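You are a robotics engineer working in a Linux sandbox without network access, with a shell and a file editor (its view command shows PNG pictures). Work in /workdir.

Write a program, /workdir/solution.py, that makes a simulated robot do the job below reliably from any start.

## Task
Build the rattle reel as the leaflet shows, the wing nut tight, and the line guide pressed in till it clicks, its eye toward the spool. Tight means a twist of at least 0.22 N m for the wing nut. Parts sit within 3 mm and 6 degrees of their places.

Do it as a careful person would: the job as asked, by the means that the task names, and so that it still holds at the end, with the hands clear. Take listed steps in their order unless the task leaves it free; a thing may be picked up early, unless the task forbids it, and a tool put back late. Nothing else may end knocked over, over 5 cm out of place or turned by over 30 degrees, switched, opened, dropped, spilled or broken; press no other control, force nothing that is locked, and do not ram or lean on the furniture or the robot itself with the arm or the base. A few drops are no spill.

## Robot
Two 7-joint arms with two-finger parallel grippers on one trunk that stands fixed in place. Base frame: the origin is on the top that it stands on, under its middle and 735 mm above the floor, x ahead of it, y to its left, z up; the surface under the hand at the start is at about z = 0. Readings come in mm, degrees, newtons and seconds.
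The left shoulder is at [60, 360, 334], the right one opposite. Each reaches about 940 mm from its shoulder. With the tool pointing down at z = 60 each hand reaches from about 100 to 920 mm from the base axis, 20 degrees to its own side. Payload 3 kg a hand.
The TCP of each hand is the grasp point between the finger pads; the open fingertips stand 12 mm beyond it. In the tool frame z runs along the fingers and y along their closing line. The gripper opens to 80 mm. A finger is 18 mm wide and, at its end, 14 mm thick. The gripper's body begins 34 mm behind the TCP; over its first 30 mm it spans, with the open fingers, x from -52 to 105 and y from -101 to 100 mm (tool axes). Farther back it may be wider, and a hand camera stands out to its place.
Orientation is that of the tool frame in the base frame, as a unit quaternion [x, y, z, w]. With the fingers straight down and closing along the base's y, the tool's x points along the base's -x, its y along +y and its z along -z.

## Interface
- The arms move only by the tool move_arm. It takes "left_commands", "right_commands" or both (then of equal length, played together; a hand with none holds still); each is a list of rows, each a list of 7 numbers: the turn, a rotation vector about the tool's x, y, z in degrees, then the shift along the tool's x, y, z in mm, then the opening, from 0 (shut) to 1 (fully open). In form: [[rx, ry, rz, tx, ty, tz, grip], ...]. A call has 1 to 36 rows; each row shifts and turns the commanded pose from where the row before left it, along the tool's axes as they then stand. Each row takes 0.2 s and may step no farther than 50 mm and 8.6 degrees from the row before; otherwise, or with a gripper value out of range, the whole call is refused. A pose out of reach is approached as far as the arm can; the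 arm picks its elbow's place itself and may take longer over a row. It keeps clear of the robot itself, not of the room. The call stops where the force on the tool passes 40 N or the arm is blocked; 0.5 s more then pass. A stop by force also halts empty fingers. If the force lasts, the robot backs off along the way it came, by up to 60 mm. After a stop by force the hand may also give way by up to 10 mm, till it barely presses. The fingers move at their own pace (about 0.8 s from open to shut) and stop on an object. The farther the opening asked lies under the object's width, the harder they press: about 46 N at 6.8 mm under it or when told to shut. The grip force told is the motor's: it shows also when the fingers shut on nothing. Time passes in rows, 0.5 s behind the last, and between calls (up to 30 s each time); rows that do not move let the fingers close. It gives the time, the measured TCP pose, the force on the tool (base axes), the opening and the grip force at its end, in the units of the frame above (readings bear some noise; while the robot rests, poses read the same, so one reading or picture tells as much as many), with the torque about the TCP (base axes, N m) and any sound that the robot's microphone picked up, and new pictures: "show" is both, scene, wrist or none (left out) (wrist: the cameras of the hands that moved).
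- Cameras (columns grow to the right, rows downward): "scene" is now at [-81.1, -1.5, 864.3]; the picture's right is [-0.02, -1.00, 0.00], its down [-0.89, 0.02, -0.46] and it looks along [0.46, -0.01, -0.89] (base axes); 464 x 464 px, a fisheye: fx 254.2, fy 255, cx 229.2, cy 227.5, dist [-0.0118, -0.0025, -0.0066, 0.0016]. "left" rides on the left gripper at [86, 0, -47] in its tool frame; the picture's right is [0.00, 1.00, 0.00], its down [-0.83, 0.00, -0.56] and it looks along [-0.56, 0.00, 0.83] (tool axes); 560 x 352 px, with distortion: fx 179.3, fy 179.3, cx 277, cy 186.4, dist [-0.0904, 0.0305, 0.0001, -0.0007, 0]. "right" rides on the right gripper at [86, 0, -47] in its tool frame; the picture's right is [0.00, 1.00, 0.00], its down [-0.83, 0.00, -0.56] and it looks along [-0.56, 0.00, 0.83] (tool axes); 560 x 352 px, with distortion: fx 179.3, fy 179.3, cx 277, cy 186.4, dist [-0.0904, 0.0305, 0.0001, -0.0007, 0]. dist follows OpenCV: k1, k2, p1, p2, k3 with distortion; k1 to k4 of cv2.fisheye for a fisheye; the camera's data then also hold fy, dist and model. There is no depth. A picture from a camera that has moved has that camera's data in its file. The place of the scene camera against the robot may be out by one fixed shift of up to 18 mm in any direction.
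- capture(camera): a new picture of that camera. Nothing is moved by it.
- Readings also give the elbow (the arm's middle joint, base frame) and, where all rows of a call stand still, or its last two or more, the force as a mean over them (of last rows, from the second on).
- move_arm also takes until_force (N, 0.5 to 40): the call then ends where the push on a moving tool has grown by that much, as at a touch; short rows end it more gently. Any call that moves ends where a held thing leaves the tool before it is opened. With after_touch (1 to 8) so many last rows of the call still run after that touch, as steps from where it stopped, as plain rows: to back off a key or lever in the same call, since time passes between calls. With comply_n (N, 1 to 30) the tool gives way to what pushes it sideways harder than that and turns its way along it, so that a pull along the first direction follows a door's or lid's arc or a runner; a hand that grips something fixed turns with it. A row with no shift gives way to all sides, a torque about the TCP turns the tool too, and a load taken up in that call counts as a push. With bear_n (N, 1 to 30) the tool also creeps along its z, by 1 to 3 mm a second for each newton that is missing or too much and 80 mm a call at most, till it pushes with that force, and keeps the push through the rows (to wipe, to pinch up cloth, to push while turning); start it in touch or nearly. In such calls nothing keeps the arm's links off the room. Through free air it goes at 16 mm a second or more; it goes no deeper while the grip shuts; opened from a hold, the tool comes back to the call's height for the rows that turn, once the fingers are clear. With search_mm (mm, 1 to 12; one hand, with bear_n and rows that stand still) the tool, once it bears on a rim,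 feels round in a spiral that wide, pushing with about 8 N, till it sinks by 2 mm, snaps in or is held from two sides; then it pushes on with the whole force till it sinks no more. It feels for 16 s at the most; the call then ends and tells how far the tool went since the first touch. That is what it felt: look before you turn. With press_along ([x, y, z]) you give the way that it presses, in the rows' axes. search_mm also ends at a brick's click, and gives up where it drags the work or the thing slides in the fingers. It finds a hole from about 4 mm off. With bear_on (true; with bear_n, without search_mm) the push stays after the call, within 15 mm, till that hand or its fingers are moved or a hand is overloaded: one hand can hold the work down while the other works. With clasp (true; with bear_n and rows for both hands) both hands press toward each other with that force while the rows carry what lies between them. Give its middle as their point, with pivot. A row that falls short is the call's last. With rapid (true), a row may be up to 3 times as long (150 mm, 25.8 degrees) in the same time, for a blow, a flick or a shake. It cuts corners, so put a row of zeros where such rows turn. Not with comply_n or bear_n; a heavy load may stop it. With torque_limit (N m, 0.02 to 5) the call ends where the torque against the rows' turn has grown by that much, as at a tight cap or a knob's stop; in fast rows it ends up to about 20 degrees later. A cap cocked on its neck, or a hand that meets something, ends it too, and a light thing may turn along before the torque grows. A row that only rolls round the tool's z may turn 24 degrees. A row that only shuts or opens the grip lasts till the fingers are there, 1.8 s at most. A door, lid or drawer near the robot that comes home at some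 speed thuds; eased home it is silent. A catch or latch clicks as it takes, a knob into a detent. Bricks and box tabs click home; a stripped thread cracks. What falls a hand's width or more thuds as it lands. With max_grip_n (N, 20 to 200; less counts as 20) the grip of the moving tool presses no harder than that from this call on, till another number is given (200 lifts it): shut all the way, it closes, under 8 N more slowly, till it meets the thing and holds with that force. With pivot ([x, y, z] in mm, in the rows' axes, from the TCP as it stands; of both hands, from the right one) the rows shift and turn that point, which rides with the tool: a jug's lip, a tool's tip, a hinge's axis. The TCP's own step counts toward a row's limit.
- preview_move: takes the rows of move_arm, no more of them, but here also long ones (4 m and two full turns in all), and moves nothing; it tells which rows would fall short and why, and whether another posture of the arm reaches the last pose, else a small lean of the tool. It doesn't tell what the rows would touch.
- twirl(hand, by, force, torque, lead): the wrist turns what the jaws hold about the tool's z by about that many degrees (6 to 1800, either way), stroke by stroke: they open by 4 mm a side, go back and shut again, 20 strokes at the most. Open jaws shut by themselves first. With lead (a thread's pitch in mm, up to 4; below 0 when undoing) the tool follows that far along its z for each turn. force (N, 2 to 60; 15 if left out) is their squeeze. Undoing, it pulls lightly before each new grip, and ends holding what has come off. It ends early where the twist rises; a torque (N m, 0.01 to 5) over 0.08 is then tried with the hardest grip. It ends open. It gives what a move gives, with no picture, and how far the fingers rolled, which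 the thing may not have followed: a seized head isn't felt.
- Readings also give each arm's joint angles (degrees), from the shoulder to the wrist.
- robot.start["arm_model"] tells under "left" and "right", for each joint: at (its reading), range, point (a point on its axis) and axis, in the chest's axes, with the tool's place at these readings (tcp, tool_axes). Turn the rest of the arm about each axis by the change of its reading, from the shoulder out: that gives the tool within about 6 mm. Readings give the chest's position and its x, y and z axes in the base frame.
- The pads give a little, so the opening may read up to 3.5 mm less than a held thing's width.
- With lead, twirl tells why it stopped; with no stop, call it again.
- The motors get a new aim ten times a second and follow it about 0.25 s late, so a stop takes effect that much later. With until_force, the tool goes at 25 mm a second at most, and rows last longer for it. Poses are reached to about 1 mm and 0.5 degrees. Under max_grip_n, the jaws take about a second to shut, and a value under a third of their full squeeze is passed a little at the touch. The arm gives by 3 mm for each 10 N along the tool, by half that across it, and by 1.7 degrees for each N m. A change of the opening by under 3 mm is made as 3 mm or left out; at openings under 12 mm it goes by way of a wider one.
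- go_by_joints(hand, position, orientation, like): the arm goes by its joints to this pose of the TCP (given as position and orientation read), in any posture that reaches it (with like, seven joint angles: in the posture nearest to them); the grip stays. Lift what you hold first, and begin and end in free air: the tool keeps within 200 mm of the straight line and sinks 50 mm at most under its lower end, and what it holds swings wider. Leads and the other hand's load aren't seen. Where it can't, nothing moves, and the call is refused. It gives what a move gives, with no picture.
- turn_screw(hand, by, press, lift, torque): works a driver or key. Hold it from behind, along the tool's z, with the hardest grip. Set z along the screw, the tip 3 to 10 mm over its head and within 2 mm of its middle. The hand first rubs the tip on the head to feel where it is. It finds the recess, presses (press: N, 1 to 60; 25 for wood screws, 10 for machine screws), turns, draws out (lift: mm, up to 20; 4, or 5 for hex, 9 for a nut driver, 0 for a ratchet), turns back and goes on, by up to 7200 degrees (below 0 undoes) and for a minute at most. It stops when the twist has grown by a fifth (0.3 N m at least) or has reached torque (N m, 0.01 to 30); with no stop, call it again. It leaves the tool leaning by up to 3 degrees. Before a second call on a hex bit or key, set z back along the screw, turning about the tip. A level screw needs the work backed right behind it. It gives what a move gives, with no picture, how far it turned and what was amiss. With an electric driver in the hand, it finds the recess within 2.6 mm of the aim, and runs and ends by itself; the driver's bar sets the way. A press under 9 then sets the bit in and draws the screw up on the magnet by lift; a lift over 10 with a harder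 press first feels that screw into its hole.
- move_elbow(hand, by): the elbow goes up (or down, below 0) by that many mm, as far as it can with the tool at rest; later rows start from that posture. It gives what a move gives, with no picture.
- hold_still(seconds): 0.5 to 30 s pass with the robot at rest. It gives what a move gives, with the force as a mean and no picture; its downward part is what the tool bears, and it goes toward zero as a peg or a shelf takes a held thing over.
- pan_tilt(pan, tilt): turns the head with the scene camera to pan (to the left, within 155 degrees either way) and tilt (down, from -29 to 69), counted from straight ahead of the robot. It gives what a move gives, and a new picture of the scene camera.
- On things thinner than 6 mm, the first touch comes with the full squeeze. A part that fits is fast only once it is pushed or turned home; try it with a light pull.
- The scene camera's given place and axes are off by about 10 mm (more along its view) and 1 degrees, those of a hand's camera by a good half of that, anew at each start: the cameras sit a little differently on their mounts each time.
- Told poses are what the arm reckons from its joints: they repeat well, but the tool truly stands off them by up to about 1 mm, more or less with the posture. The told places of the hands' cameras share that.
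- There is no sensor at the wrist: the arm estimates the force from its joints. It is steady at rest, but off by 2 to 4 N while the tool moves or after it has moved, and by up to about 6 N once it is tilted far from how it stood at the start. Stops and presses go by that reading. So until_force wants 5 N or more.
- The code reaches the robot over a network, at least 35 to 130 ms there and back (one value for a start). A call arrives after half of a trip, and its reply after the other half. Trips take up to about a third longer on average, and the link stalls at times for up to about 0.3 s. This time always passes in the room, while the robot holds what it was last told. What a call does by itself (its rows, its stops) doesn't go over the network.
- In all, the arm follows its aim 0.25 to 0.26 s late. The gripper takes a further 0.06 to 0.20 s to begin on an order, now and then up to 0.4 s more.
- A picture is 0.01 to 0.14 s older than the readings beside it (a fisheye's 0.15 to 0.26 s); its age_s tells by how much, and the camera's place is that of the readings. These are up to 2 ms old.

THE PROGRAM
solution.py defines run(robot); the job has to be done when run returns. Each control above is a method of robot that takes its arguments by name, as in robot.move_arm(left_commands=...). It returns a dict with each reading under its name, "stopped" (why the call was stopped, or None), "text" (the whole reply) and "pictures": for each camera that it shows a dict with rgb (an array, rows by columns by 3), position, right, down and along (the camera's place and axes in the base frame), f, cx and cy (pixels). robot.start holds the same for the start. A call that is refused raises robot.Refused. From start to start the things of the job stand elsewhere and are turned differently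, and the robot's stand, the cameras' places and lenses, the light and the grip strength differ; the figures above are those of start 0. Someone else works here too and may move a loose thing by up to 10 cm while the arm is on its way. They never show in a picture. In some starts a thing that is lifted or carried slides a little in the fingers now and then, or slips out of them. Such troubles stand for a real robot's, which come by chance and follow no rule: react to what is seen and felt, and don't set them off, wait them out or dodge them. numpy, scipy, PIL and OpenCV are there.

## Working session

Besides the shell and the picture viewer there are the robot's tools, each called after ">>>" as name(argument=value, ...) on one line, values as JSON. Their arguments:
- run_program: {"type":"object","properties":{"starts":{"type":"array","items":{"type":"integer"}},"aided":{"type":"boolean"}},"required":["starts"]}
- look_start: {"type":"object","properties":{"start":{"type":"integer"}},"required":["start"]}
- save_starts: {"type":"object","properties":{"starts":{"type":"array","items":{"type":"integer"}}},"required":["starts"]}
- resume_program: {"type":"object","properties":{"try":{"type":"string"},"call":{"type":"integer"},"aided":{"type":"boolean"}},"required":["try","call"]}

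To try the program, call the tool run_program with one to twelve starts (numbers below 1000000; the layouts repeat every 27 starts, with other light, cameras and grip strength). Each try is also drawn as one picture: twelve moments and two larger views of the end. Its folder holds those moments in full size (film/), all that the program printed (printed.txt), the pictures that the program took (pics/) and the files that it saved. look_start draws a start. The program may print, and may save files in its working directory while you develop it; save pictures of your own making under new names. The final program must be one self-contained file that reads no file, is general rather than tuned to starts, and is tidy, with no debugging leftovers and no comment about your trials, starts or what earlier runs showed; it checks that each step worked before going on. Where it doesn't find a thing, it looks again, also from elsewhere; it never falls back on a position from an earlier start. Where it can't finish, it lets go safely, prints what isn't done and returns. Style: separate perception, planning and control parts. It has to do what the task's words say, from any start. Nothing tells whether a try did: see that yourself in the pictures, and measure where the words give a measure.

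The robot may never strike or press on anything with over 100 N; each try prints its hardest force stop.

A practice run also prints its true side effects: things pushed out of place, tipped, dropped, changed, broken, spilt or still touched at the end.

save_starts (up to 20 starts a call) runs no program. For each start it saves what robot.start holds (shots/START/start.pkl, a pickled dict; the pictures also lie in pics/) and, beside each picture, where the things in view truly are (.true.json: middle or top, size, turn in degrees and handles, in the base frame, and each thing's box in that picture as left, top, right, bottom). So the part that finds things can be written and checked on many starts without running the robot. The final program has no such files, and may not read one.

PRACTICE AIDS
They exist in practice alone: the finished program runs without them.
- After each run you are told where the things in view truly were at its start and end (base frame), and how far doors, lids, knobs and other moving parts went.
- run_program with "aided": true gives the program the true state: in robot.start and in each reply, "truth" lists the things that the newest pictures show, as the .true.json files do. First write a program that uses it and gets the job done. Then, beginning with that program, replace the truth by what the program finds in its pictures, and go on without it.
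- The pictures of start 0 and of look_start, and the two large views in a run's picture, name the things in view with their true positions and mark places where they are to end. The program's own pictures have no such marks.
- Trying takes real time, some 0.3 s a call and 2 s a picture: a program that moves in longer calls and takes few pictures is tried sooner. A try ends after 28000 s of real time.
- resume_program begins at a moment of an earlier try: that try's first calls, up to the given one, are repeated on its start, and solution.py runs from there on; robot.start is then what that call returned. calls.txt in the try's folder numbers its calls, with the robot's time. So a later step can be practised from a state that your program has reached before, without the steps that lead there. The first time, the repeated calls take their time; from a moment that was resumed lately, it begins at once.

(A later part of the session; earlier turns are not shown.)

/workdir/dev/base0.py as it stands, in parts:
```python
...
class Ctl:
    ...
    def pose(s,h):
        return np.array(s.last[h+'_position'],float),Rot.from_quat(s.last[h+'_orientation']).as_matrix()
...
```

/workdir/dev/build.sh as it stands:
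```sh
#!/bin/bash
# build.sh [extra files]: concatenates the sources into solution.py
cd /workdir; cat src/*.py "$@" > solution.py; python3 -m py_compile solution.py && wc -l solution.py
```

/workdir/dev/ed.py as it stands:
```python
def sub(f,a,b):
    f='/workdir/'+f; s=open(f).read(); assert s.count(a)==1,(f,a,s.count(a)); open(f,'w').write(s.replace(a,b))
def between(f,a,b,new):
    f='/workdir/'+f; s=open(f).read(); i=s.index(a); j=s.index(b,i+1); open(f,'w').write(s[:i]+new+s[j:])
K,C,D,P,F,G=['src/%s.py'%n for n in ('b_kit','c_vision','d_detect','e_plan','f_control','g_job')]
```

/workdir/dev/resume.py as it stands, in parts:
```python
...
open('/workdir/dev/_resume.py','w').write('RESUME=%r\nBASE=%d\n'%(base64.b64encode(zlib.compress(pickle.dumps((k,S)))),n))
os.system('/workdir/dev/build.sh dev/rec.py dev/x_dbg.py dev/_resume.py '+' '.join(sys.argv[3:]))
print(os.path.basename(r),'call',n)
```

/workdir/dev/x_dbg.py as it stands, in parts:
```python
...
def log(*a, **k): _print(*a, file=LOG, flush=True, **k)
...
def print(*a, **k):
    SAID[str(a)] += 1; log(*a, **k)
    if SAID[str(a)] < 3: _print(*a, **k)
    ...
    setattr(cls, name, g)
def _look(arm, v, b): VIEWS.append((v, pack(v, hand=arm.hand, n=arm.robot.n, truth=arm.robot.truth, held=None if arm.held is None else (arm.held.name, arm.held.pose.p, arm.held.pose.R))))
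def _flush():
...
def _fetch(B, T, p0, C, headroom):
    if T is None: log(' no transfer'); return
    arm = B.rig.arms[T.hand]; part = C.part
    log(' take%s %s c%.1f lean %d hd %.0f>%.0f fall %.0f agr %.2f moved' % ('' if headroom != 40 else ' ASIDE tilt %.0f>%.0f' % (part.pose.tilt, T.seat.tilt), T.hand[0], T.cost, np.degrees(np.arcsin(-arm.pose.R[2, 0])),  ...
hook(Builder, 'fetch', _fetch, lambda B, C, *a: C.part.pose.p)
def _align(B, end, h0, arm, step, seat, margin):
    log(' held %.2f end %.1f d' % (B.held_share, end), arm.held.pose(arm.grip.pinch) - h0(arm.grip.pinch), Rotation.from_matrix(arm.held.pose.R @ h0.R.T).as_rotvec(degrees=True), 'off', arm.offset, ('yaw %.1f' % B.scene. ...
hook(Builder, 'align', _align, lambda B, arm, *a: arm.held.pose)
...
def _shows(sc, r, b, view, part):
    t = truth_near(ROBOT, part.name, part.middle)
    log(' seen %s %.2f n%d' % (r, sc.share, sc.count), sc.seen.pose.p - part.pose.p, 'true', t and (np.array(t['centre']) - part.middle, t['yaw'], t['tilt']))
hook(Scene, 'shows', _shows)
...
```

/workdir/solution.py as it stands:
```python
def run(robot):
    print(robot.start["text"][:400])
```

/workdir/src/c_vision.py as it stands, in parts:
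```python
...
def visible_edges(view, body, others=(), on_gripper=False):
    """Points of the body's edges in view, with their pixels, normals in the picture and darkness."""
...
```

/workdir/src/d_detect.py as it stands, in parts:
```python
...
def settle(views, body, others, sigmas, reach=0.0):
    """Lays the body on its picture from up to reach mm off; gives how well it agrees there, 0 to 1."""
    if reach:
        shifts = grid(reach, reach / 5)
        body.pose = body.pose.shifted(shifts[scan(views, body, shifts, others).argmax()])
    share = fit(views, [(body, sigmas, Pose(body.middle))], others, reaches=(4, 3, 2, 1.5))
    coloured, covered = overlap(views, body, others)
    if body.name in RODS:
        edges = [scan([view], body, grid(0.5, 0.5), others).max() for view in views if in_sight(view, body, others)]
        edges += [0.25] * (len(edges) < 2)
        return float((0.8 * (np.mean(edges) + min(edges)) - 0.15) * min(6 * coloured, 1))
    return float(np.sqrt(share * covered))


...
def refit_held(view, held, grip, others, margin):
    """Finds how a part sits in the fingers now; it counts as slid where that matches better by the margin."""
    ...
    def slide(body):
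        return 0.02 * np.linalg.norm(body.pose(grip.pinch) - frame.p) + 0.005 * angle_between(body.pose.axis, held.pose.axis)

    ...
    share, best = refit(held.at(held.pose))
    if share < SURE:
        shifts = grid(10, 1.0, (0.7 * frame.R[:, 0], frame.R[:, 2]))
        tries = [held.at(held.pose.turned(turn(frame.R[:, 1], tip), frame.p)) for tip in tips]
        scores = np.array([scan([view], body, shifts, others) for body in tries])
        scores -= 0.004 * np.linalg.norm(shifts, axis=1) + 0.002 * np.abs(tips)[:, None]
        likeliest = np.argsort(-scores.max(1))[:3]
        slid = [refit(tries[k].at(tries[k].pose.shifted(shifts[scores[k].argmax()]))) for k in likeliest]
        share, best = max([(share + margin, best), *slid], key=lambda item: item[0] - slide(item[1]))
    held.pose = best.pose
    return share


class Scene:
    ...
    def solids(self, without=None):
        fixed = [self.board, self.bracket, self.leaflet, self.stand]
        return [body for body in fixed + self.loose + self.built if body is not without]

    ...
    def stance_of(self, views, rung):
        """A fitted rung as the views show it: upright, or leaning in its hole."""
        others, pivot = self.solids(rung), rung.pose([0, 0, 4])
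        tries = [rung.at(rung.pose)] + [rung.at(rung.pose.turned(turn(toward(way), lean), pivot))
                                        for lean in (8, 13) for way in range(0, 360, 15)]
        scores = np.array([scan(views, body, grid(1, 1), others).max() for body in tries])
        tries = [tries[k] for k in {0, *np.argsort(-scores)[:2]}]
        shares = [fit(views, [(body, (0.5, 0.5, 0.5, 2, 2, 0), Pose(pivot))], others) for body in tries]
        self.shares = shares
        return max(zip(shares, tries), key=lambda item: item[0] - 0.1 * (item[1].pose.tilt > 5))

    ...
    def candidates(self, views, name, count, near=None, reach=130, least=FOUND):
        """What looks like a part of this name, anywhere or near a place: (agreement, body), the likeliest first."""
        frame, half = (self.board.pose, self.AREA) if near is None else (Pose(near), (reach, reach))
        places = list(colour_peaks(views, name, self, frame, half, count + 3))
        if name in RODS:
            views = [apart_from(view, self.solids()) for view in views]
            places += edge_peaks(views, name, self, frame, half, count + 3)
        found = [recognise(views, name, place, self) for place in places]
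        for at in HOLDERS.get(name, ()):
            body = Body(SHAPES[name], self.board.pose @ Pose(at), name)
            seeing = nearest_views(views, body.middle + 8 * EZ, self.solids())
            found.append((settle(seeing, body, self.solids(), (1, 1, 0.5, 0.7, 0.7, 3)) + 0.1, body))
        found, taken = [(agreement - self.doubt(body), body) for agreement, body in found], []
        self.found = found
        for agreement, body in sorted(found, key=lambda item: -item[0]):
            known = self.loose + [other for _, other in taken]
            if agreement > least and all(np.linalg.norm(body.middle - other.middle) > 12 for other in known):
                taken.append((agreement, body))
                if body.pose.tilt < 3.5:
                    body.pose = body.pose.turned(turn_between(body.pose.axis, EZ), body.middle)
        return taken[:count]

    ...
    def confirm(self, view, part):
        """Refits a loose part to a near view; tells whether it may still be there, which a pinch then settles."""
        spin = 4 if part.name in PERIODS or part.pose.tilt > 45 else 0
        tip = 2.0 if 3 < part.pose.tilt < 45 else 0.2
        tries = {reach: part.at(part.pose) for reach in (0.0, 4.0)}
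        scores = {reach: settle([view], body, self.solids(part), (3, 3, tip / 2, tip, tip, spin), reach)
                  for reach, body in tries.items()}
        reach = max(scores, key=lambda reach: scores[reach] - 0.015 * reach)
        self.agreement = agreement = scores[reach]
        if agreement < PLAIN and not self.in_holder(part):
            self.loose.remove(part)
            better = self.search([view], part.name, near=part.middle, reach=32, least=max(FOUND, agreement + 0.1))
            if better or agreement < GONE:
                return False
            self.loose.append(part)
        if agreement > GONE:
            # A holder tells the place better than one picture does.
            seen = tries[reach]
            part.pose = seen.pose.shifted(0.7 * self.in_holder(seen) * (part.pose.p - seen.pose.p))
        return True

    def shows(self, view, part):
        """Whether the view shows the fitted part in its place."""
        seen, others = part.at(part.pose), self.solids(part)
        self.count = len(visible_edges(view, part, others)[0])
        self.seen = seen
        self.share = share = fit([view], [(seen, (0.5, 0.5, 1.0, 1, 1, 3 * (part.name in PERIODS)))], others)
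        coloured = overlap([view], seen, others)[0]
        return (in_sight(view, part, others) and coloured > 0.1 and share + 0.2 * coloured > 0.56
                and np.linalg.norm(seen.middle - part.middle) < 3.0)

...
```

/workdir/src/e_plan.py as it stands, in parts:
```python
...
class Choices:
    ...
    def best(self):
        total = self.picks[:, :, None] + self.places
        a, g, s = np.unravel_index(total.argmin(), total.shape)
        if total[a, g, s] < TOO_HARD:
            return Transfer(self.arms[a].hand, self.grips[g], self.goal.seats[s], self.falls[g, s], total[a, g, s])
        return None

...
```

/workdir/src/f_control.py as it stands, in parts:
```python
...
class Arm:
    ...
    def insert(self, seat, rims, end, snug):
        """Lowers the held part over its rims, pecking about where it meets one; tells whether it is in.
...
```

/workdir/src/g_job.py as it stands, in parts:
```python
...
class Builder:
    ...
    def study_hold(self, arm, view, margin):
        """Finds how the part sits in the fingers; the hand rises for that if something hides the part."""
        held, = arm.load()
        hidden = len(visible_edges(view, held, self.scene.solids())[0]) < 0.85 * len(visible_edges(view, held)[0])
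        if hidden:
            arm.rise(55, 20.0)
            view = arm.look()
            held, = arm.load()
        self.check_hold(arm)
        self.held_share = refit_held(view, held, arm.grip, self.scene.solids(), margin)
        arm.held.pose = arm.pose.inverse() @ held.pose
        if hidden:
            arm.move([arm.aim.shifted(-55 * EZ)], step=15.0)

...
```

```bash
cd /workdir; cp -r src dev/src_bak7; cat > /tmp/e.py <<'EOF'
import sys; sys.path.insert(0,'dev')
from ed import *
sub(D,"        self.shares = shares\n","")
sub(D,"        self.found = found\n","")
sub(D,"        self.agreement = agreement = scores[reach]\n","        agreement = scores[reach]\n")
sub(D,'''        self.count = len(visible_edges(view, part, others)[0])
        self.seen = seen
        self.share = share = fit(''','''        share = fit(''')
sub(D,'''        share, best = max([(share + margin, best), *slid], key=lambda item: item[0] - slide(item[1]))
    held.pose = best.pose
    return share
''','''        best = max([(share + margin, best), *slid], key=lambda item: item[0] - slide(item[1]))[1]
    held.pose = best.pose
''')
sub(G,"        self.held_share = refit_held(","        refit_held(")
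X='dev/x_dbg.py'
sub(X,"B.scene.agreement","max(SETTLED[-2:])")
sub(X,"B.held_share","FITS[-1][0]")
sub(X,"log(' seen %s %.2f n%d' % (r, sc.share, sc.count), sc.seen.pose.p - part.pose.p,","log(' seen %s %.2f n%d' % (r, FITS[-1][0], len(visible_edges(view, part, sc.solids(part))[0])), FITS[-1][1].pose.p - part.pose.p,")
sub(X,"def _look(arm","""FITS, SETTLED, _fit, _settle = [], [0], fit, settle
def fit(views, bodies, *a, **k):
    r = _fit(views, bodies, *a, **k); FITS[:] = [(r, bodies[0][0])]; return r
def settle(*a, **k):
    r = _settle(*a, **k); SETTLED.append(r); return r
_send = Arm.send
def _sent(arm, rows, **k):
    r = _send(arm, rows, **k); s = arm.reply['stopped']
    if s and not any(w in s for w in ('as much as was asked', 'left the tool', 'torque')): print(' HARD', arm.robot.n, arm.hand, arm.pose.p, arm.force, s[:80])
    return r
Arm.send = _sent
def _look(arm""")
EOF
python3 /tmp/e.py; cat src/a_head.py src/b_kit.py
```

```text
"""Builds the rattle reel with two arms.

The file has five parts: the kit's shapes, perception, planning, control and the job itself.
Lengths are in mm, forces in N, angles in degrees; poses are in the robot's base frame.
"""
import copy
import functools
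import itertools
from collections import Counter
from typing import NamedTuple

import cv2
import numpy as np
from scipy.ndimage import maximum_filter1d
from scipy.spatial.transform import Rotation

# ======================================================================================
# Geometry
# ======================================================================================

EX, EY, EZ = np.eye(3)
HANDS = ("left", "right")


def unit(v):
    v = np.asarray(v, float)
    return v / np.maximum(np.linalg.norm(v, axis=-1, keepdims=True), 1e-12)


def turn(axis, degrees):
    return Rotation.from_rotvec(unit(axis) * np.radians(degrees)).as_matrix()


def turn_between(a, b):
    """The least rotation that takes direction a to direction b."""
    axis = np.cross(a, b)
    if np.linalg.norm(axis) < 1e-9:
        axis = np.cross(a, EX if abs(a[0]) < 0.9 else EY)
    return turn(axis, angle_between(a, b))


def angle_between(a, b):
    return float(np.degrees(np.arccos(np.clip(unit(a) @ unit(b), -1, 1))))


def heading_of(v):
    return float(np.degrees(np.arctan2(v[1], v[0])))


def toward(heading):
    return np.array([np.cos(np.radians(heading)), np.sin(np.radians(heading)), 0.0])


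def wrap(angle, period=360.0):
    return (angle + period / 2) % period - period / 2


class Pose:
    """A rigid placement. pose(points) maps points out of it, a @ b chains two."""

    def __init__(self, p=(0, 0, 0), R=None):
        self.p = np.array(p, float)
        self.R = np.eye(3) if R is None else np.array(R, float)

    def __call__(self, points):
        return np.asarray(points, float) @ self.R.T + self.p

    def __matmul__(self, other):
        return Pose(self(other.p), self.R @ other.R)

    def local(self, points):
        return (np.asarray(points, float) - self.p) @ self.R

    def inverse(self):
        return Pose(-self.p @ self.R, self.R.T)

    def shifted(self, step):
        return Pose(self.p + step, self.R)

    def turned(self, R, about=None):
        about = self.p if about is None else about
        return Pose(about + R @ (self.p - about), R @ self.R)

    @property
    def axis(self):
        return self.R[:, 2]

    @property
    def yaw(self):
        return heading_of(self.R[:, 0])

    @property
    def tilt(self):
        return angle_between(self.axis, EZ)


def upright(p, yaw=0.0):
    return Pose(p, turn(EZ, yaw))


def tool_down(heading, lean=0.0):
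    """Tool axes with the camera looking along the heading; a lean swings the fingers that way."""
    return turn(EZ, heading) @ np.diag([-1.0, 1.0, -1.0]) @ turn(EY, -lean)


class Shape:
    """Edges that a thing shows and the solids that it fills, in its own frame."""

    def __init__(self):
        self.rings, self.walls, self.lines = [], [], []
        self.cylinders, self.boxes = [], []

    def ring(self, r, z, at=(0, 0), dark=False, frame=None):
        self.rings.append(((frame or Pose()) @ Pose([*at, z]), r, dark))
        return self

    def wall(self, r0, z0, r1, z1, at=(0, 0)):
        self.walls.append((np.array([*at, 0.0]), r0, z0, r1, z1))
        return self

    def line(self, *corners):
        corners = np.array(corners, float)
        self.lines += zip(corners[:-1], corners[1:])
        return self

    def solid_cylinder(self, r, z0, z1, at=(0, 0), frame=None):
        self.cylinders.append(((frame or Pose()) @ Pose([*at, (z0 + z1) / 2]), r, (z1 - z0) / 2))
        return self

    def solid_box(self, low, high, frame=None):
        low, high = np.minimum(low, high), np.maximum(low, high)
        self.boxes.append(((frame or Pose()) @ Pose((low + high) / 2), (high - low) / 2))
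        return self

    def cylinder(self, r, z0, z1, at=(0, 0), foot=True):
        if foot:
            self.ring(r, z0, at)
        return self.ring(r, z1, at).wall(r, z0, r, z1, at).solid_cylinder(r, z0, z1, at)

    def block(self, low, high):
        (x0, y0, _), (x1, y1, z) = low, high
        return self.line((x0, y0, z), (x1, y0, z), (x1, y1, z), (x0, y1, z), (x0, y0, z)).solid_box(low, high)

    def edges(self, eye):
        """Points on the edges seen from the eye, their tangents, and 1 where the inside is dark."""
        points, tangents, dark = [np.zeros((0, 3))], [np.zeros((0, 3))], [np.zeros(0)]
        for frame, r, is_dark in self.rings:
            a = np.linspace(0, 2 * np.pi, int(np.clip(5 * r, 16, 120)), endpoint=False)
            points.append(frame(r * np.c_[np.cos(a), np.sin(a), 0 * a]))
            tangents.append(np.c_[-np.sin(a), np.cos(a), 0 * a] @ frame.R.T)
            dark.append(np.full(len(a), float(is_dark)))
        segments = list(self.lines)
        for centre, r0, z0, r1, z1 in self.walls:
            gap = eye - centre
            r_at_eye = r0 + (r1 - r0) * (gap[2] - z0) / (z1 - z0)
            spread = np.degrees(np.arccos(np.clip(r_at_eye / max(np.hypot(*gap[:2]), 1e-6), -1, 1)))
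            for side in (-1, 1):
                out = toward(heading_of(gap) + side * spread)
                segments.append((centre + r0 * out + z0 * EZ, centre + r1 * out + z1 * EZ))
        for k, (a, b) in enumerate(segments):
            length = np.linalg.norm(b - a)
            count = int(np.clip(length / (1.2 if k >= len(self.lines) or length < 30 else 3.0), 3, 70))
            points.append(a + np.outer((np.arange(count) + 1) / (count + 1), b - a))
            tangents.append(np.tile(unit(b - a), (count, 1)))
            dark.append(np.zeros(count))
        return np.vstack(points), np.vstack(tangents), np.concatenate(dark)

    def spheres(self):
        """Middles and radii of spheres round the solids, the boxes first."""
        return (np.array([solid[0].p for solid in self.boxes + self.cylinders]).reshape(-1, 3),
                np.array([np.linalg.norm(half) for _, half in self.boxes] +
                         [np.hypot(r, half) for _, r, half in self.cylinders]))

    def hides(self, eye, points, grow=0.0):
        """Which of the points lie behind or inside this shape's solids."""
        hidden = np.zeros(len(points), bool)
        middles, radii = self.spheres[0] - eye, self.spheres[1] + 2 * abs(grow)
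        near = (middles ** 2).sum(1) - (unit(points - eye) @ middles.T) ** 2 < radii ** 2
        for k in np.flatnonzero(near.any(0)):
            frame, *size = (self.boxes + self.cylinders)[k]
            start = frame.local(eye)
            way = frame.local(points[near[:, k]]) - start + 1e-9
            t0, t1 = (-size[-1] - grow - start) / way, (size[-1] + grow - start) / way
            enter, leave = np.minimum(t0, t1), np.maximum(t0, t1)
            if len(size) == 2:
                a, b = (way[:, :2] ** 2).sum(1), way[:, :2] @ start[:2]
                root = np.sqrt(np.maximum(b * b - a * (start[:2] @ start[:2] - (size[0] + grow) ** 2), 0))
                enter[:, :2], leave[:, :2] = ((-b - root) / a)[:, None], ((-b + root) / a)[:, None]
            hidden[near[:, k]] |= np.maximum(enter.max(1), 0) < np.minimum(leave.min(1), 1)
        return hidden

    def hulls(self):
        """For each solid, the corner points that span it."""
        signs = np.array(list(itertools.product((-1, 1), repeat=3)))
        rim = np.array([toward(a) + side * EZ for a in range(0, 360, 15) for side in (-1, 1)])
        return ([frame(signs * half) for frame, half in self.boxes] +
                [frame(rim * [r, r, half]) for frame, r, half in self.cylinders])

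    def corners(self):
        return np.vstack(self.hulls)

    def creases(self):
        """Points along all the edges of the boxes."""
        lines = [np.linspace(a, b, int(np.linalg.norm(b - a)) + 2) for hull in self.hulls[:len(self.boxes)]
                 for (i, a), (k, b) in itertools.combinations(enumerate(hull), 2) if i ^ k in (1, 2, 4)]
        return np.vstack([np.zeros((0, 3)), *lines])

    @property
    def middle(self):
        return (self.corners.min(0) + self.corners.max(0)) / 2

    @property
    def radius(self):
        return np.linalg.norm(self.corners - self.middle, axis=1).max()

    def skin(self, step):
        """Points on the faces of the solids, at most a step apart."""
        def ticks(half):
            return np.linspace(-half, half, int(2 * half / step) + 2)

        points = []
        for frame, half in self.boxes:
            q = np.stack(np.meshgrid(*map(ticks, half)), -1).reshape(-1, 3)
            points.append(frame(q[(np.abs(q) > half - 1e-6).any(1)]))
        for frame, r, half in self.cylinders:
            around = np.array([toward(a) for a in np.linspace(0, 360, int(6.3 * r / step) + 6, endpoint=False)])
            points += [frame(r * around + z * EZ) for z in ticks(half)]
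            points += [frame(x * around + z * EZ) for z in (-half, half) for x in np.arange(step / 2, r, step)]
        return np.vstack(points)

    def distance(self, points):
        """Signed distance of the points from this shape's solids."""
        best = np.full(len(points), np.inf)
        gaps = [np.abs(frame.local(points)) - half for frame, half in self.boxes]
        for frame, r, half in self.cylinders:
            q = frame.local(points)
            gaps.append(np.c_[np.hypot(q[:, 0], q[:, 1]) - r, np.abs(q[:, 2]) - half])
        for gap in gaps:
            best = np.minimum(best, np.linalg.norm(np.maximum(gap, 0), axis=1) + np.minimum(gap.max(1), 0))
        return best


class Body:
    """A shape at a pose."""

    def __init__(self, shape, pose, name=""):
        self.shape, self.pose, self.name = shape, pose, name

    def at(self, pose):
        return Body(self.shape, pose, self.name)

    @property
    def middle(self):
        return self.pose(self.shape.middle)

    @property
    def lowest(self):
        return self.pose(self.shape.corners)[:, 2].min()

    @property
    def highest(self):
        return self.pose(self.shape.corners)[:, 2].max()

    def hides(self, eye, points, grow=0.0):
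        return self.shape.hides(self.pose.local(eye), self.pose.local(points), grow)

    def distance(self, points):
        return self.shape.distance(self.pose.local(points))


def resting(shape, place, R):
    """The pose of a shape that is turned so, with its middle over the place and its lowest point on it."""
    body = Body(shape, Pose(place - R @ shape.middle, R))
    return body.pose.shifted((place[2] - body.lowest) * EZ)


# ======================================================================================
# The kit and the robot: shapes in their own frames (a part's origin is the middle of its foot)
# ======================================================================================

BOARD_TOP = 12.0
BOARD_HALF = (280.0, 140.0)
BRACKET_ON_BOARD = Pose([0, -45, BOARD_TOP])
LEAFLET_BEHIND_BOARD = Pose([10, 168, 0])
BRACKET_TOP = 19.0
AXLE_AT, AXLE_TOP = (22.5, 0.0), 116.0
NUT_SEAT = 103.0
THREAD, PITCH = 7.7, 1.25  # how far the wing nut is screwed down to its seat, and how far by one turn
GUIDE_HOLE_AT = (-57.5, 0.0)
DISC_RADIUS, DISC_TOP = 52.0, 12.0
RUNG_HOLES = [38.1 * toward(60 * k)[:2] for k in range(6)]
BELL_PINS = [22.0 * toward(30 + 120 * k)[:2] for k in range(3)]
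PIN_TOP = 41.0

# Where the board holds the parts that have a holder.
HOLDERS = {
    "bushing": [(0, 80, 12)],
    "washer": [(60, 80, 20)],
    "rung": [(x, y, 16) for x in (150, 200, 250) for y in (35, 90)],
    "guide": [(250, -95, 18)],
}


def board_shape():
    shape = Shape().block((-BOARD_HALF[0], -BOARD_HALF[1], 0), (*BOARD_HALF, BOARD_TOP))
    for y in (35, 90):
        shape.block((130, y - 13, 12), (270, y + 13, 30))
    for x, y, _ in HOLDERS["rung"]:
        shape.ring(5.3, 30, (x, y), dark=True)
    shape.block((237, -108, 12), (263, -82, 27))
    for end, side in itertools.product((-1, 1), repeat=2):
        shape.block((end * 53.5, -45 + side * 38.5, 12), (end * 83.5, -45 + side * 48.5, 20))
    for end in (-1, 1):
        shape.block((end * 83.5, -70, 12), (end * 93.5, -20, 20))
    for x in (150, 200, 250):
        shape.solid_cylinder(1.6, 12, 22, (x, -35))
    shape.solid_cylinder(3.5, 12, 22, (-60, 80)).solid_cylinder(3.5, 12, 34, (0, 80))
    return shape.solid_cylinder(3.5, 12, 26, (60, 80)).solid_cylinder(8, 12, 20, (60, 80))


def bracket_shape():
    shape = Shape().block((-82.3, -37.4, 0), (82.3, 37.4, BRACKET_TOP))
    return shape.cylinder(4, BRACKET_TOP, AXLE_TOP - 0.7, AXLE_AT).ring(4, BRACKET_TOP, GUIDE_HOLE_AT, dark=True)


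def spool_shape(hub_radius, height, pins=(), rungs=()):
    shape = Shape().cylinder(DISC_RADIUS, 0, DISC_TOP).cylinder(hub_radius, DISC_TOP, height)
    shape.ring(6.5, height, dark=True)
    for at in RUNG_HOLES:
        if any(np.linalg.norm(at - rung) < 5 for rung in rungs):
            shape.cylinder(4.95, DISC_TOP, 54.8, at, foot=False)
        else:
            shape.ring(5.1, DISC_TOP - (0.7 if pins else 0.0), at, dark=True)
    for at in pins:
        shape.wall(1.5, DISC_TOP, 1.5, PIN_TOP - 1, at).solid_cylinder(1.5, DISC_TOP, PIN_TOP, at)
    return shape


def bell_shape():
    shape = Shape().ring(8.5, 0.5).ring(4.0, 17.4).ring(2.3, 17.9, dark=True)
    profile = [(8.5, 0.5), (7.25, 5.0), (6.8, 12.0), (5.7, 15.5), (4.1, 17.3)]
    for (r0, z0), (r1, z1) in zip(profile, profile[1:]):
        shape.wall(r0, z0, r1, z1).solid_cylinder(r1, 0, z1)
    return shape.solid_cylinder(8.5, 0, 0.8).solid_cylinder(7.8, 0, 2.5)


def nut_shape():
    shape = Shape().cylinder(8.9, 0, 10.3).ring(4.0, 10.3, dark=True).ring(4.0, 0, dark=True)
    for side in (-1, 1):
        wing = Pose([side * 13.9, 0, 14.1], turn(EX, 90))
        shape.ring(6.45, -1.9, frame=wing).ring(6.45, 1.9, frame=wing).solid_cylinder(6.45, -1.9, 1.9, frame=wing)
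    return shape


def guide_shape():
    shape = Shape().ring(6.3, 9).wall(6.3, 9, 6.3, 42).solid_cylinder(6.3, 9, 43).solid_cylinder(4, 0, 9)
    eye = Pose([0, 0, 52], turn(EY, 90))
    for x in (-3.15, 3.15):
        shape.ring(9, x, frame=eye).ring(4.5, x, frame=eye)
    return shape.solid_cylinder(9, -3.15, 3.15, frame=eye)


def leaflet_shape():
    """The sheet leans back from its foot, which is the origin."""
    sheet = Pose(R=turn(EX, 63))
    shape = Shape().line(*sheet([(-210, 0, 0), (-210, 297, 0), (210, 297, 0), (210, 0, 0), (-210, 0, 0)]))
    for y in range(0, 297, 27):
        shape.solid_box((-210, y, -6), (210, y + 27, 0), sheet)
    return shape


def stand_shape():
    """The feet of the head's mast and of the arms."""
    shape = Shape().solid_cylinder(46, 0, 115).solid_cylinder(30, 0, 140)
    shape.solid_box((-105, -25, 88), (71.5, 25, 113)).solid_box((-105, -20.5, 88), (75.5, 20.5, 113))
    for y in (-360, 360):
        shape.solid_cylinder(75, 0, 140, (60, y))
        shape.solid_box((-95, y - 100, 0), (95, y + 100, 25)).solid_box((-95, y - 75, 0), (60, y + 75, 140))
    return shape


BOARD = board_shape()
LABEL = Shape().solid_box((-265, -134.5, 0), (-155, -118.5, BOARD_TOP + 1))
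LEAFLET = leaflet_shape()
STAND = stand_shape()
MASTS = Shape().solid_cylinder(35, 0, 900).solid_cylinder(75, 0, 400, (60, 360)).solid_cylinder(75, 0, 400, (60, -360))
BRACKET = bracket_shape()
SHAPES = {
    "spacer": Shape().cylinder(12, 0, 12).ring(4.2, 12, dark=True).ring(4.2, 0, dark=True),
    "bushing": Shape().cylinder(6.2, 0.7, 68.3).ring(4.3, 68.3, dark=True),
    "red half": spool_shape(11, 44, BELL_PINS),
    "bell": bell_shape(),
    "rung": Shape().cylinder(4.95, 1.2, 50.8),
    "cream half": spool_shape(13, 24),
    "washer": Shape().cylinder(12.9, 0, 3).ring(4.4, 3),
    "wing nut": nut_shape(),
    "guide": guide_shape(),
}

# How a part is turned when it has come to rest other than on its foot.
LYING = {"spacer": turn(EX, 90), "bushing": turn(EX, 90), "bell": turn(EX, 97), "rung": turn(EX, 90),
         "wing nut": turn(EX, 123), "guide": turn(EY, 90)}
# These are told by their edges: a rung has the table's colour, and the bushing nearly the bracket's.
RODS = ("rung", "bushing")
# The turn about its axis after which a part looks the same; round parts aren't listed.
PERIODS = {"red half": 120, "cream half": 60, "wing nut": 180, "guide": 180}

# Colours against the board's, as logarithms of red / green, blue / green and green: the usual one,
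# how it changes from shade to light, and how much it varies. Glossy things take on the colours round them.
COLOURS = {
    "board": [((0.0, 0.0, -0.05), (0.0, 0.0, 0.3), 1.0)],
    "table": [((0.29, -0.42, 0.3), (-0.03, 0.09, 0.25), 1.0)],
    "spacer": [((0.16, -0.16, 0.6), (0.0, 0.02, 0.2), 1.0)],
    "bushing": [((0.52, -0.45, -0.8), (-0.09, 0.15, 0.1), 1.0), ((0.52, -0.55, -0.15), (-0.09, 0.1, 0.35), 1.5)],
    "red half": [((0.95, -0.2, -0.5), (-0.3, 0.04, 0.4), 1.0)],
    "bell": [((0.39, -0.92, -0.12), (-0.07, 0.22, 0.3), 1.0)],
    "bell by the red half": [((0.75, -0.88, -0.62), (-0.24, 0.06, 0.4), 2.5)],
    "rung": [((0.29, -0.41, 0.42), (-0.03, 0.05, 0.2), 1.0)],
    "cream half": [((0.18, -0.22, 0.55), (-0.01, 0.03, 0.2), 1.0)],
    "washer": [((0.15, -0.09, -0.77), (0.0, 0.0, 0.12), 1.0)],
    "wing nut": [((0.16, -0.14, 0.1), (0.0, 0.02, 0.35), 1.0), ((0.26, -0.29, -0.14), (-0.02, 0.03, 0.15), 0.8)],
    "guide": [((-0.4, -0.52, -0.07), (0.1, 0.08, 0.15), 1.0)],
}

CAMERA_IN_TOOL = Pose([85.7, 0.0, -47.6], turn(EY, -34.2) @ turn(EZ, 90))
FINGERTIP = 12.3
FULL_OPENING = 80.0


@functools.lru_cache(maxsize=64)
def gripper_shape(opening):
    shape = Shape().solid_box((-23, -102, -60), (23, 102, -33))
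    for side in (-1, 1):
        y = side * opening / 2
        shape.solid_box((-9, y, -6.5), (9, y + side * 14.5, FINGERTIP))
        shape.solid_box((-10.5, y + side * 8, -14), (10.5, y + side * 21, -6.5))
        shape.solid_box((-10.5, y + side * 12, -34), (10.5, y + side * 26.5, -14))
    return shape


def finger_marks(opening):
    """The borders between the black pads and the white fingers."""
    shape = Shape()
    for side in (-1, 1):
        y = side * (opening / 2 + 9.0)
        out = y + side * 5.3
        shape.line((-7, y, -6.5), (9, y, -6.5), (9, y, 9.3), (9, out, 9.3), (9, out, -6.5))
    return shape
```

```bash
cd /workdir; cat src/c_vision.py
```

```text
# ======================================================================================
# Perception: cameras and edge fitting
# ======================================================================================

class Mount:
    """How a camera truly sits on its mount, against its told place (in the camera's axes)."""

    def __init__(self):
        self.error = Pose()
        self.board_colour = np.zeros(3)


class View:
    """One picture with the place that it was taken from."""

    def __init__(self, picture, mount, tool=None, opening=80.0):
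        self.rgb = np.ascontiguousarray(picture["rgb"][:, :, :3])
        self.image = cv2.GaussianBlur(self.rgb.astype(np.float32), (0, 0), 0.6)
        self.focal = np.array([picture["f"], picture.get("fy", picture["f"])], float)
        self.centre = np.array([picture["cx"], picture["cy"]], float)
        self.dist = np.r_[picture.get("dist", []), np.zeros(5)][:5]
        self.fisheye = picture.get("model") == "fisheye"
        axes = np.array([picture["right"], picture["down"], picture["along"]], float).T
        self.told = Pose(picture["position"], Rotation.from_matrix(axes).as_matrix())
        self.mount, self.tool, self.opening = mount, None, opening
        if tool is not None:
            self.tool = Pose(tool.p, self.told.R @ CAMERA_IN_TOOL.R.T)
            self.told = self.tool @ CAMERA_IN_TOOL
        self.drift = np.zeros(3)
        self.fields = {}

    @property
    def pose(self):
        return (self.told @ self.mount.error).shifted(self.drift)

    @property
    def eye(self):
        return self.pose.p

    def gripper(self):
        return [] if self.tool is None else [Body(gripper_shape(self.opening), self.tool.shifted(self.drift))]

    def project(self, points):
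        """Pixels of the points, and which of them fall inside the picture."""
        q = self.pose.local(points)
        k = self.dist
        if self.fisheye:
            side = np.maximum(np.hypot(q[:, 0], q[:, 1]), 1e-9)
            a = np.arctan2(side, q[:, 2])
            scale = a * (1 + k[0] * a ** 2 + k[1] * a ** 4 + k[2] * a ** 6 + k[3] * a ** 8) / side
            flat, ahead = q[:, :2] * scale[:, None], a < 1.05
        else:
            x, y = (q[:, :2] / np.maximum(q[:, 2:], 1e-3)).T
            r2 = x * x + y * y
            scale = 1 + k[0] * r2 + k[1] * r2 ** 2 + k[4] * r2 ** 3
            flat = np.c_[x * scale + 2 * k[2] * x * y + k[3] * (r2 + 2 * x * x),
                         y * scale + k[2] * (r2 + 2 * y * y) + 2 * k[3] * x * y]
            ahead = (q[:, 2] > 5) & (r2 < 3.5)
        pixels = np.clip(flat * self.focal + self.centre, -1e4, 1e4)
        size = np.array(self.rgb.shape[1::-1])
        return pixels, ahead & (pixels > 4).all(1) & (pixels < size - 5).all(1)

    def rays(self, pixels):
        K = np.array([[self.focal[0], 0, self.centre[0]], [0, self.focal[1], self.centre[1]], [0, 0, 1]])
        pixels = np.array(pixels, float).reshape(-1, 1, 2)
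        if self.fisheye:
            flat = cv2.fisheye.undistortPoints(pixels, K, self.dist[:4])
        else:
            flat = cv2.undistortPointsIter(pixels, K, self.dist, None, None, (3, 40, 1e-8))
        return unit(np.c_[flat[:, 0], np.ones(len(flat))]) @ self.pose.R.T

    def on_level(self, pixels, z):
        rays = self.rays(pixels)
        return self.eye + rays * ((z - self.eye[2]) / np.minimum(rays[:, 2], -1e-3))[:, None]

    def colours(self, pixels, image=None):
        """The picture's colours at an array of pixels of any shape."""
        image = self.image if image is None else image
        flat = np.asarray(pixels, np.float32).reshape(-1, 2)
        padded = np.resize(flat, (-(-len(flat) // 1000) * 1000, 2)).reshape(-1, 1000, 2)
        if not len(flat):
            return np.zeros((*np.shape(pixels)[:-1], image[0, 0].size))
        values = cv2.remap(image, padded, None, cv2.INTER_CUBIC, borderMode=cv2.BORDER_REPLICATE)
        return values.reshape(len(padded) * 1000, -1)[:len(flat)].reshape(*np.shape(pixels)[:-1], -1)

    def tones(self):
        red, green, blue = np.log(self.image + 6).transpose(2, 0, 1)
        return np.dstack([red - green, blue - green, green])

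    def likeness(self, name):
        """Per pixel, 0 to 1: how much more it has this thing's colour than the board's or the table's."""
        def fitness(kind):
            total = 0.0
            for usual, shading, width in COLOURS[kind]:
                spread = np.diag([0.04 * width, 0.045 * width, 0.16]) ** 2 + np.outer(shading, shading)
                gap = self.tones - self.mount.board_colour - usual
                total += np.exp(-0.5 * (gap @ np.linalg.inv(spread) * gap).sum(2))
            return total

        if name not in self.fields:
            own = fitness(name)
            if name == "bell":
                own += fitness("bell by the red half") * cv2.dilate(self.likeness("red half"), np.ones((25, 25)))
            share = (own / (own + fitness("board") + fitness("table") + 0.003)).astype(np.float32)
            self.fields[name] = cv2.medianBlur(share, 5)
        return self.fields[name]

    def sees(self, points, others=(), grow=0.5):
        seen = self.project(points)[1]
        for other in [*others, *self.gripper()]:
            seen[seen] = ~other.hides(self.eye, points[seen], grow)
        return seen


def visible_edges(view, body, others=(), on_gripper=False):
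    """Points of the body's edges in view, with their pixels, normals in the picture and darkness."""
    points, tangents, dark = body.shape.edges(body.pose.local(view.eye))
    points, tangents = body.pose(points), tangents @ body.pose.R.T
    lifted = points + 1.2 * unit(view.eye - points)
    seen = ~body.hides(view.eye, lifted, -0.3)
    seen &= view.project(points)[1] if on_gripper else view.sees(lifted, [b for b in others if b is not body], 0.8)
    points, tangents, dark = points[seen], tangents[seen], dark[seen]
    pixels = view.project(points)[0]
    along = unit(view.project(points + 0.1 * tangents)[0] - pixels)
    return points, pixels, np.c_[-along[:, 1], along[:, 0]], dark


def edge_strength(view, pixels, normals, dark, reach):
    """Contrast across each edge point at offsets along its normal: (offsets, strengths)."""
    offsets = np.arange(-reach - 1.0, reach + 1.01, 0.5)
    along = np.c_[normals[:, 1], -normals[:, 0]]
    across = pixels[:, None] + offsets[:, None] * normals[:, None]
    profile = sum(view.colours(across + side * along[:, None]) for side in (-0.8, 0.0, 0.8)) / 3
    slope = profile[:, 2:] - profile[:, :-2]
    strength = np.linalg.norm(slope, axis=2)
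    return offsets[1:-1], np.where(dark[:, None] * slope.sum(2) < 0, 0.0, strength)


def match_edges(view, pixels, normals, dark, reach):
    """For each edge point: how far off along its normal the picture's edge lies, and a weight."""
    offsets, strength = edge_strength(view, pixels, normals, dark, reach)
    before, here, after = strength[:, :-2], strength[:, 1:-1], strength[:, 2:]
    nearness = np.exp(-0.5 * (offsets[1:-1] / (0.6 * reach)) ** 2)
    merit = np.where((here > before) & (here >= after), np.sqrt(here) * nearness, 0.0)
    rows, best = np.arange(len(pixels)), merit.argmax(1)
    a, b, c = before[rows, best], here[rows, best], after[rows, best]
    offset = offsets[1:-1][best] + 0.25 * (a - c) / np.minimum(a - 2 * b + c, -1e-6)
    found = merit[rows, best] > 0
    return np.where(found, offset, 0.0), found * np.clip((b - 3.0) / 12.0, 0, 1)


def fit(views, free, others=(), reaches=(4, 3, 2, 1.5, 1.5), mount=None, drift=0.0, focus=None):
    """Moves bodies till their edges lie on those of the pictures; gives the share that matched.

    free lists (body, sigmas) or (body, sigmas, frame): how far the body may shift along (mm) and
    turn about (degrees) the frame's axes. With mount, those are the same for the cameras' mounts,
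    which the fingers then help to fix; drift is how far each view may stand off its told place.
    Edges near the focus count most.
    """
    mounts = list({id(v.mount): v.mount for v in views}.values()) if mount is not None else []
    to_radians = np.array([1, 1, 1, *[np.pi / 180] * 3])
    sigmas = np.concatenate([np.array(f[1]) * to_radians for f in free] +
                            [np.array(mount) * to_radians for _ in mounts] + [np.full(3 * len(views), drift)])
    frames = [f[2] if len(f) > 2 else Pose(f[0].pose.p) for f in free]
    bodies = [f[0] for f in free]
    first_view = 6 * (len(free) + len(mounts))
    total = np.zeros(len(sigmas))
    share = 0.0
    for reach in reaches:
        rows, misses, weights = [], [], []
        for v, view in enumerate(views):
            items = list(enumerate(bodies))
            if mounts and view.tool is not None:
                items.append((None, Body(finger_marks(view.opening), view.tool.shifted(view.drift))))
            for b, body in items:
                points, pixels, normals, dark = visible_edges(view, body, [*bodies, *others], b is None)
                if not len(points):
                    continue
                miss, weight = match_edges(view, pixels, normals, dark, reach)
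                if focus is not None:
                    weight = weight / (1 + (np.linalg.norm(points - focus, axis=1) / 70) ** 2)
                g = np.stack([((view.project(points + 0.05 * e)[0] - pixels) * normals).sum(1) / 0.05
                              for e in np.eye(3)], 1)
                J = np.zeros((len(points), len(sigmas)))
                if b is not None:
                    J[:, 6 * b:6 * b + 6] = np.c_[g @ frames[b].R, np.cross(points - frames[b].p, g) @ frames[b].R]
                    J[:, first_view + 3 * v:first_view + 3 * v + 3] = -g
                if mounts:
                    m, cam = 6 * (len(free) + mounts.index(view.mount)), view.pose
                    J[:, m:m + 6] = -np.c_[g @ cam.R, np.cross(points - cam.p, g) @ cam.R]
                rows.append(J * sigmas)
                misses.append(miss)
                weights.append(weight)
        if not rows:
            return 0.0
        J, miss, weight = np.vstack(rows), np.concatenate(misses), np.concatenate(weights)
        step = np.zeros(len(sigmas))
        for scale in (0.7 * reach, 0.5 * reach, 0.35 * reach, 0.3 * reach):
            w = weight / (1 + ((miss - J @ step) / scale) ** 2) ** 2 / 0.7 ** 2
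            step = np.linalg.solve(J.T @ (J * w[:, None]) + np.eye(len(step)), J.T @ (w * miss) - total)
        share = float(np.mean(weight * (np.abs(miss - J @ step) < 0.7)))
        total += step
        step = step * sigmas
        for b, body in enumerate(bodies):
            shift, spin = frames[b].R @ step[6 * b:6 * b + 3], frames[b].R @ step[6 * b + 3:6 * b + 6]
            body.pose = body.pose.turned(Rotation.from_rotvec(spin).as_matrix(), frames[b].p).shifted(shift)
            frames[b] = frames[b].shifted(shift)
        for k, m in enumerate(mounts):
            d = step[6 * (len(free) + k):][:6]
            m.error = m.error @ Pose(d[:3], Rotation.from_rotvec(d[3:]).as_matrix())
        for v, view in enumerate(views):
            view.drift = view.drift + step[first_view + 3 * v:][:3]
    return share


def edge_field(view, blur):
    """Per pixel, the doubled direction of the edge there; its length nears 1 on a clear edge."""
    if blur not in view.fields:
        gx = cv2.Sobel(view.image, cv2.CV_32F, 1, 0, scale=0.25)
        gy = cv2.Sobel(view.image, cv2.CV_32F, 0, 1, scale=0.25)
        xx, yy, xy = (gx * gx).sum(2), (gy * gy).sum(2), (gx * gy).sum(2)
        field = np.dstack([xx - yy, 2 * xy]) / (xx + yy + 12.0 ** 2)[:, :, None]
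        view.fields[blur] = cv2.GaussianBlur(field, (0, 0), blur)
    return view.fields[blur]


def apart_from(view, bodies):
    """A copy of the view in which a scan doesn't find the edges that these bodies explain."""
    known = np.zeros(view.rgb.shape[:2], np.uint8)
    for body in bodies:
        points = body.pose(np.vstack([body.shape.creases, body.shape.edges(body.pose.local(view.eye))[0]]))
        pixels = view.project(points[view.sees(points + 1.2 * unit(view.eye - points), bodies, -0.3)])[0]
        known[tuple(np.rint(pixels).astype(int).T[::-1])] = 1
    rest = copy.copy(view)
    rest.fields = {**view.fields, 1.0: edge_field(view, 1.0) * (1 - cv2.dilate(known, np.ones((5, 5))))[:, :, None]}
    return rest


def scan(views, body, shifts, others=(), blur=1.0, most=250, on_gripper=False):
    """How well the body's edges agree with the pictures (-1 to 1) at each of the shifts."""
    score, count = np.zeros(len(shifts)), 0
    for view in views:
        points, _, normals, _ = visible_edges(view, body, others, on_gripper)
        keep = slice(None, None, len(points) // most + 1)
        points, (nx, ny) = points[keep], normals[keep].T
        if len(points):
            pixels = view.project((points + shifts[:, None]).reshape(-1, 3))[0]
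            size = np.array(view.rgb.shape[1::-1])
            col, row = np.clip(np.rint(pixels), 0, size - 1).astype(int).T
            field = edge_field(view, blur)[row, col].reshape(len(shifts), -1, 2)
            score += field[:, :, 0] @ (nx * nx - ny * ny) + field[:, :, 1] @ (2 * nx * ny)
            count += len(points)
    return score / max(count, 20)


def grid(reach, step, axes=(EX, EY)):
    ticks = np.arange(-round(reach / step), round(reach / step) + 1) * step
    return np.array(list(itertools.product(ticks, repeat=len(axes)))) @ np.array(axes)
```

```bash
cd /workdir; dev/build.sh dev/rec.py dev/x_dbg.py
```

```text
2681 solution.py
```

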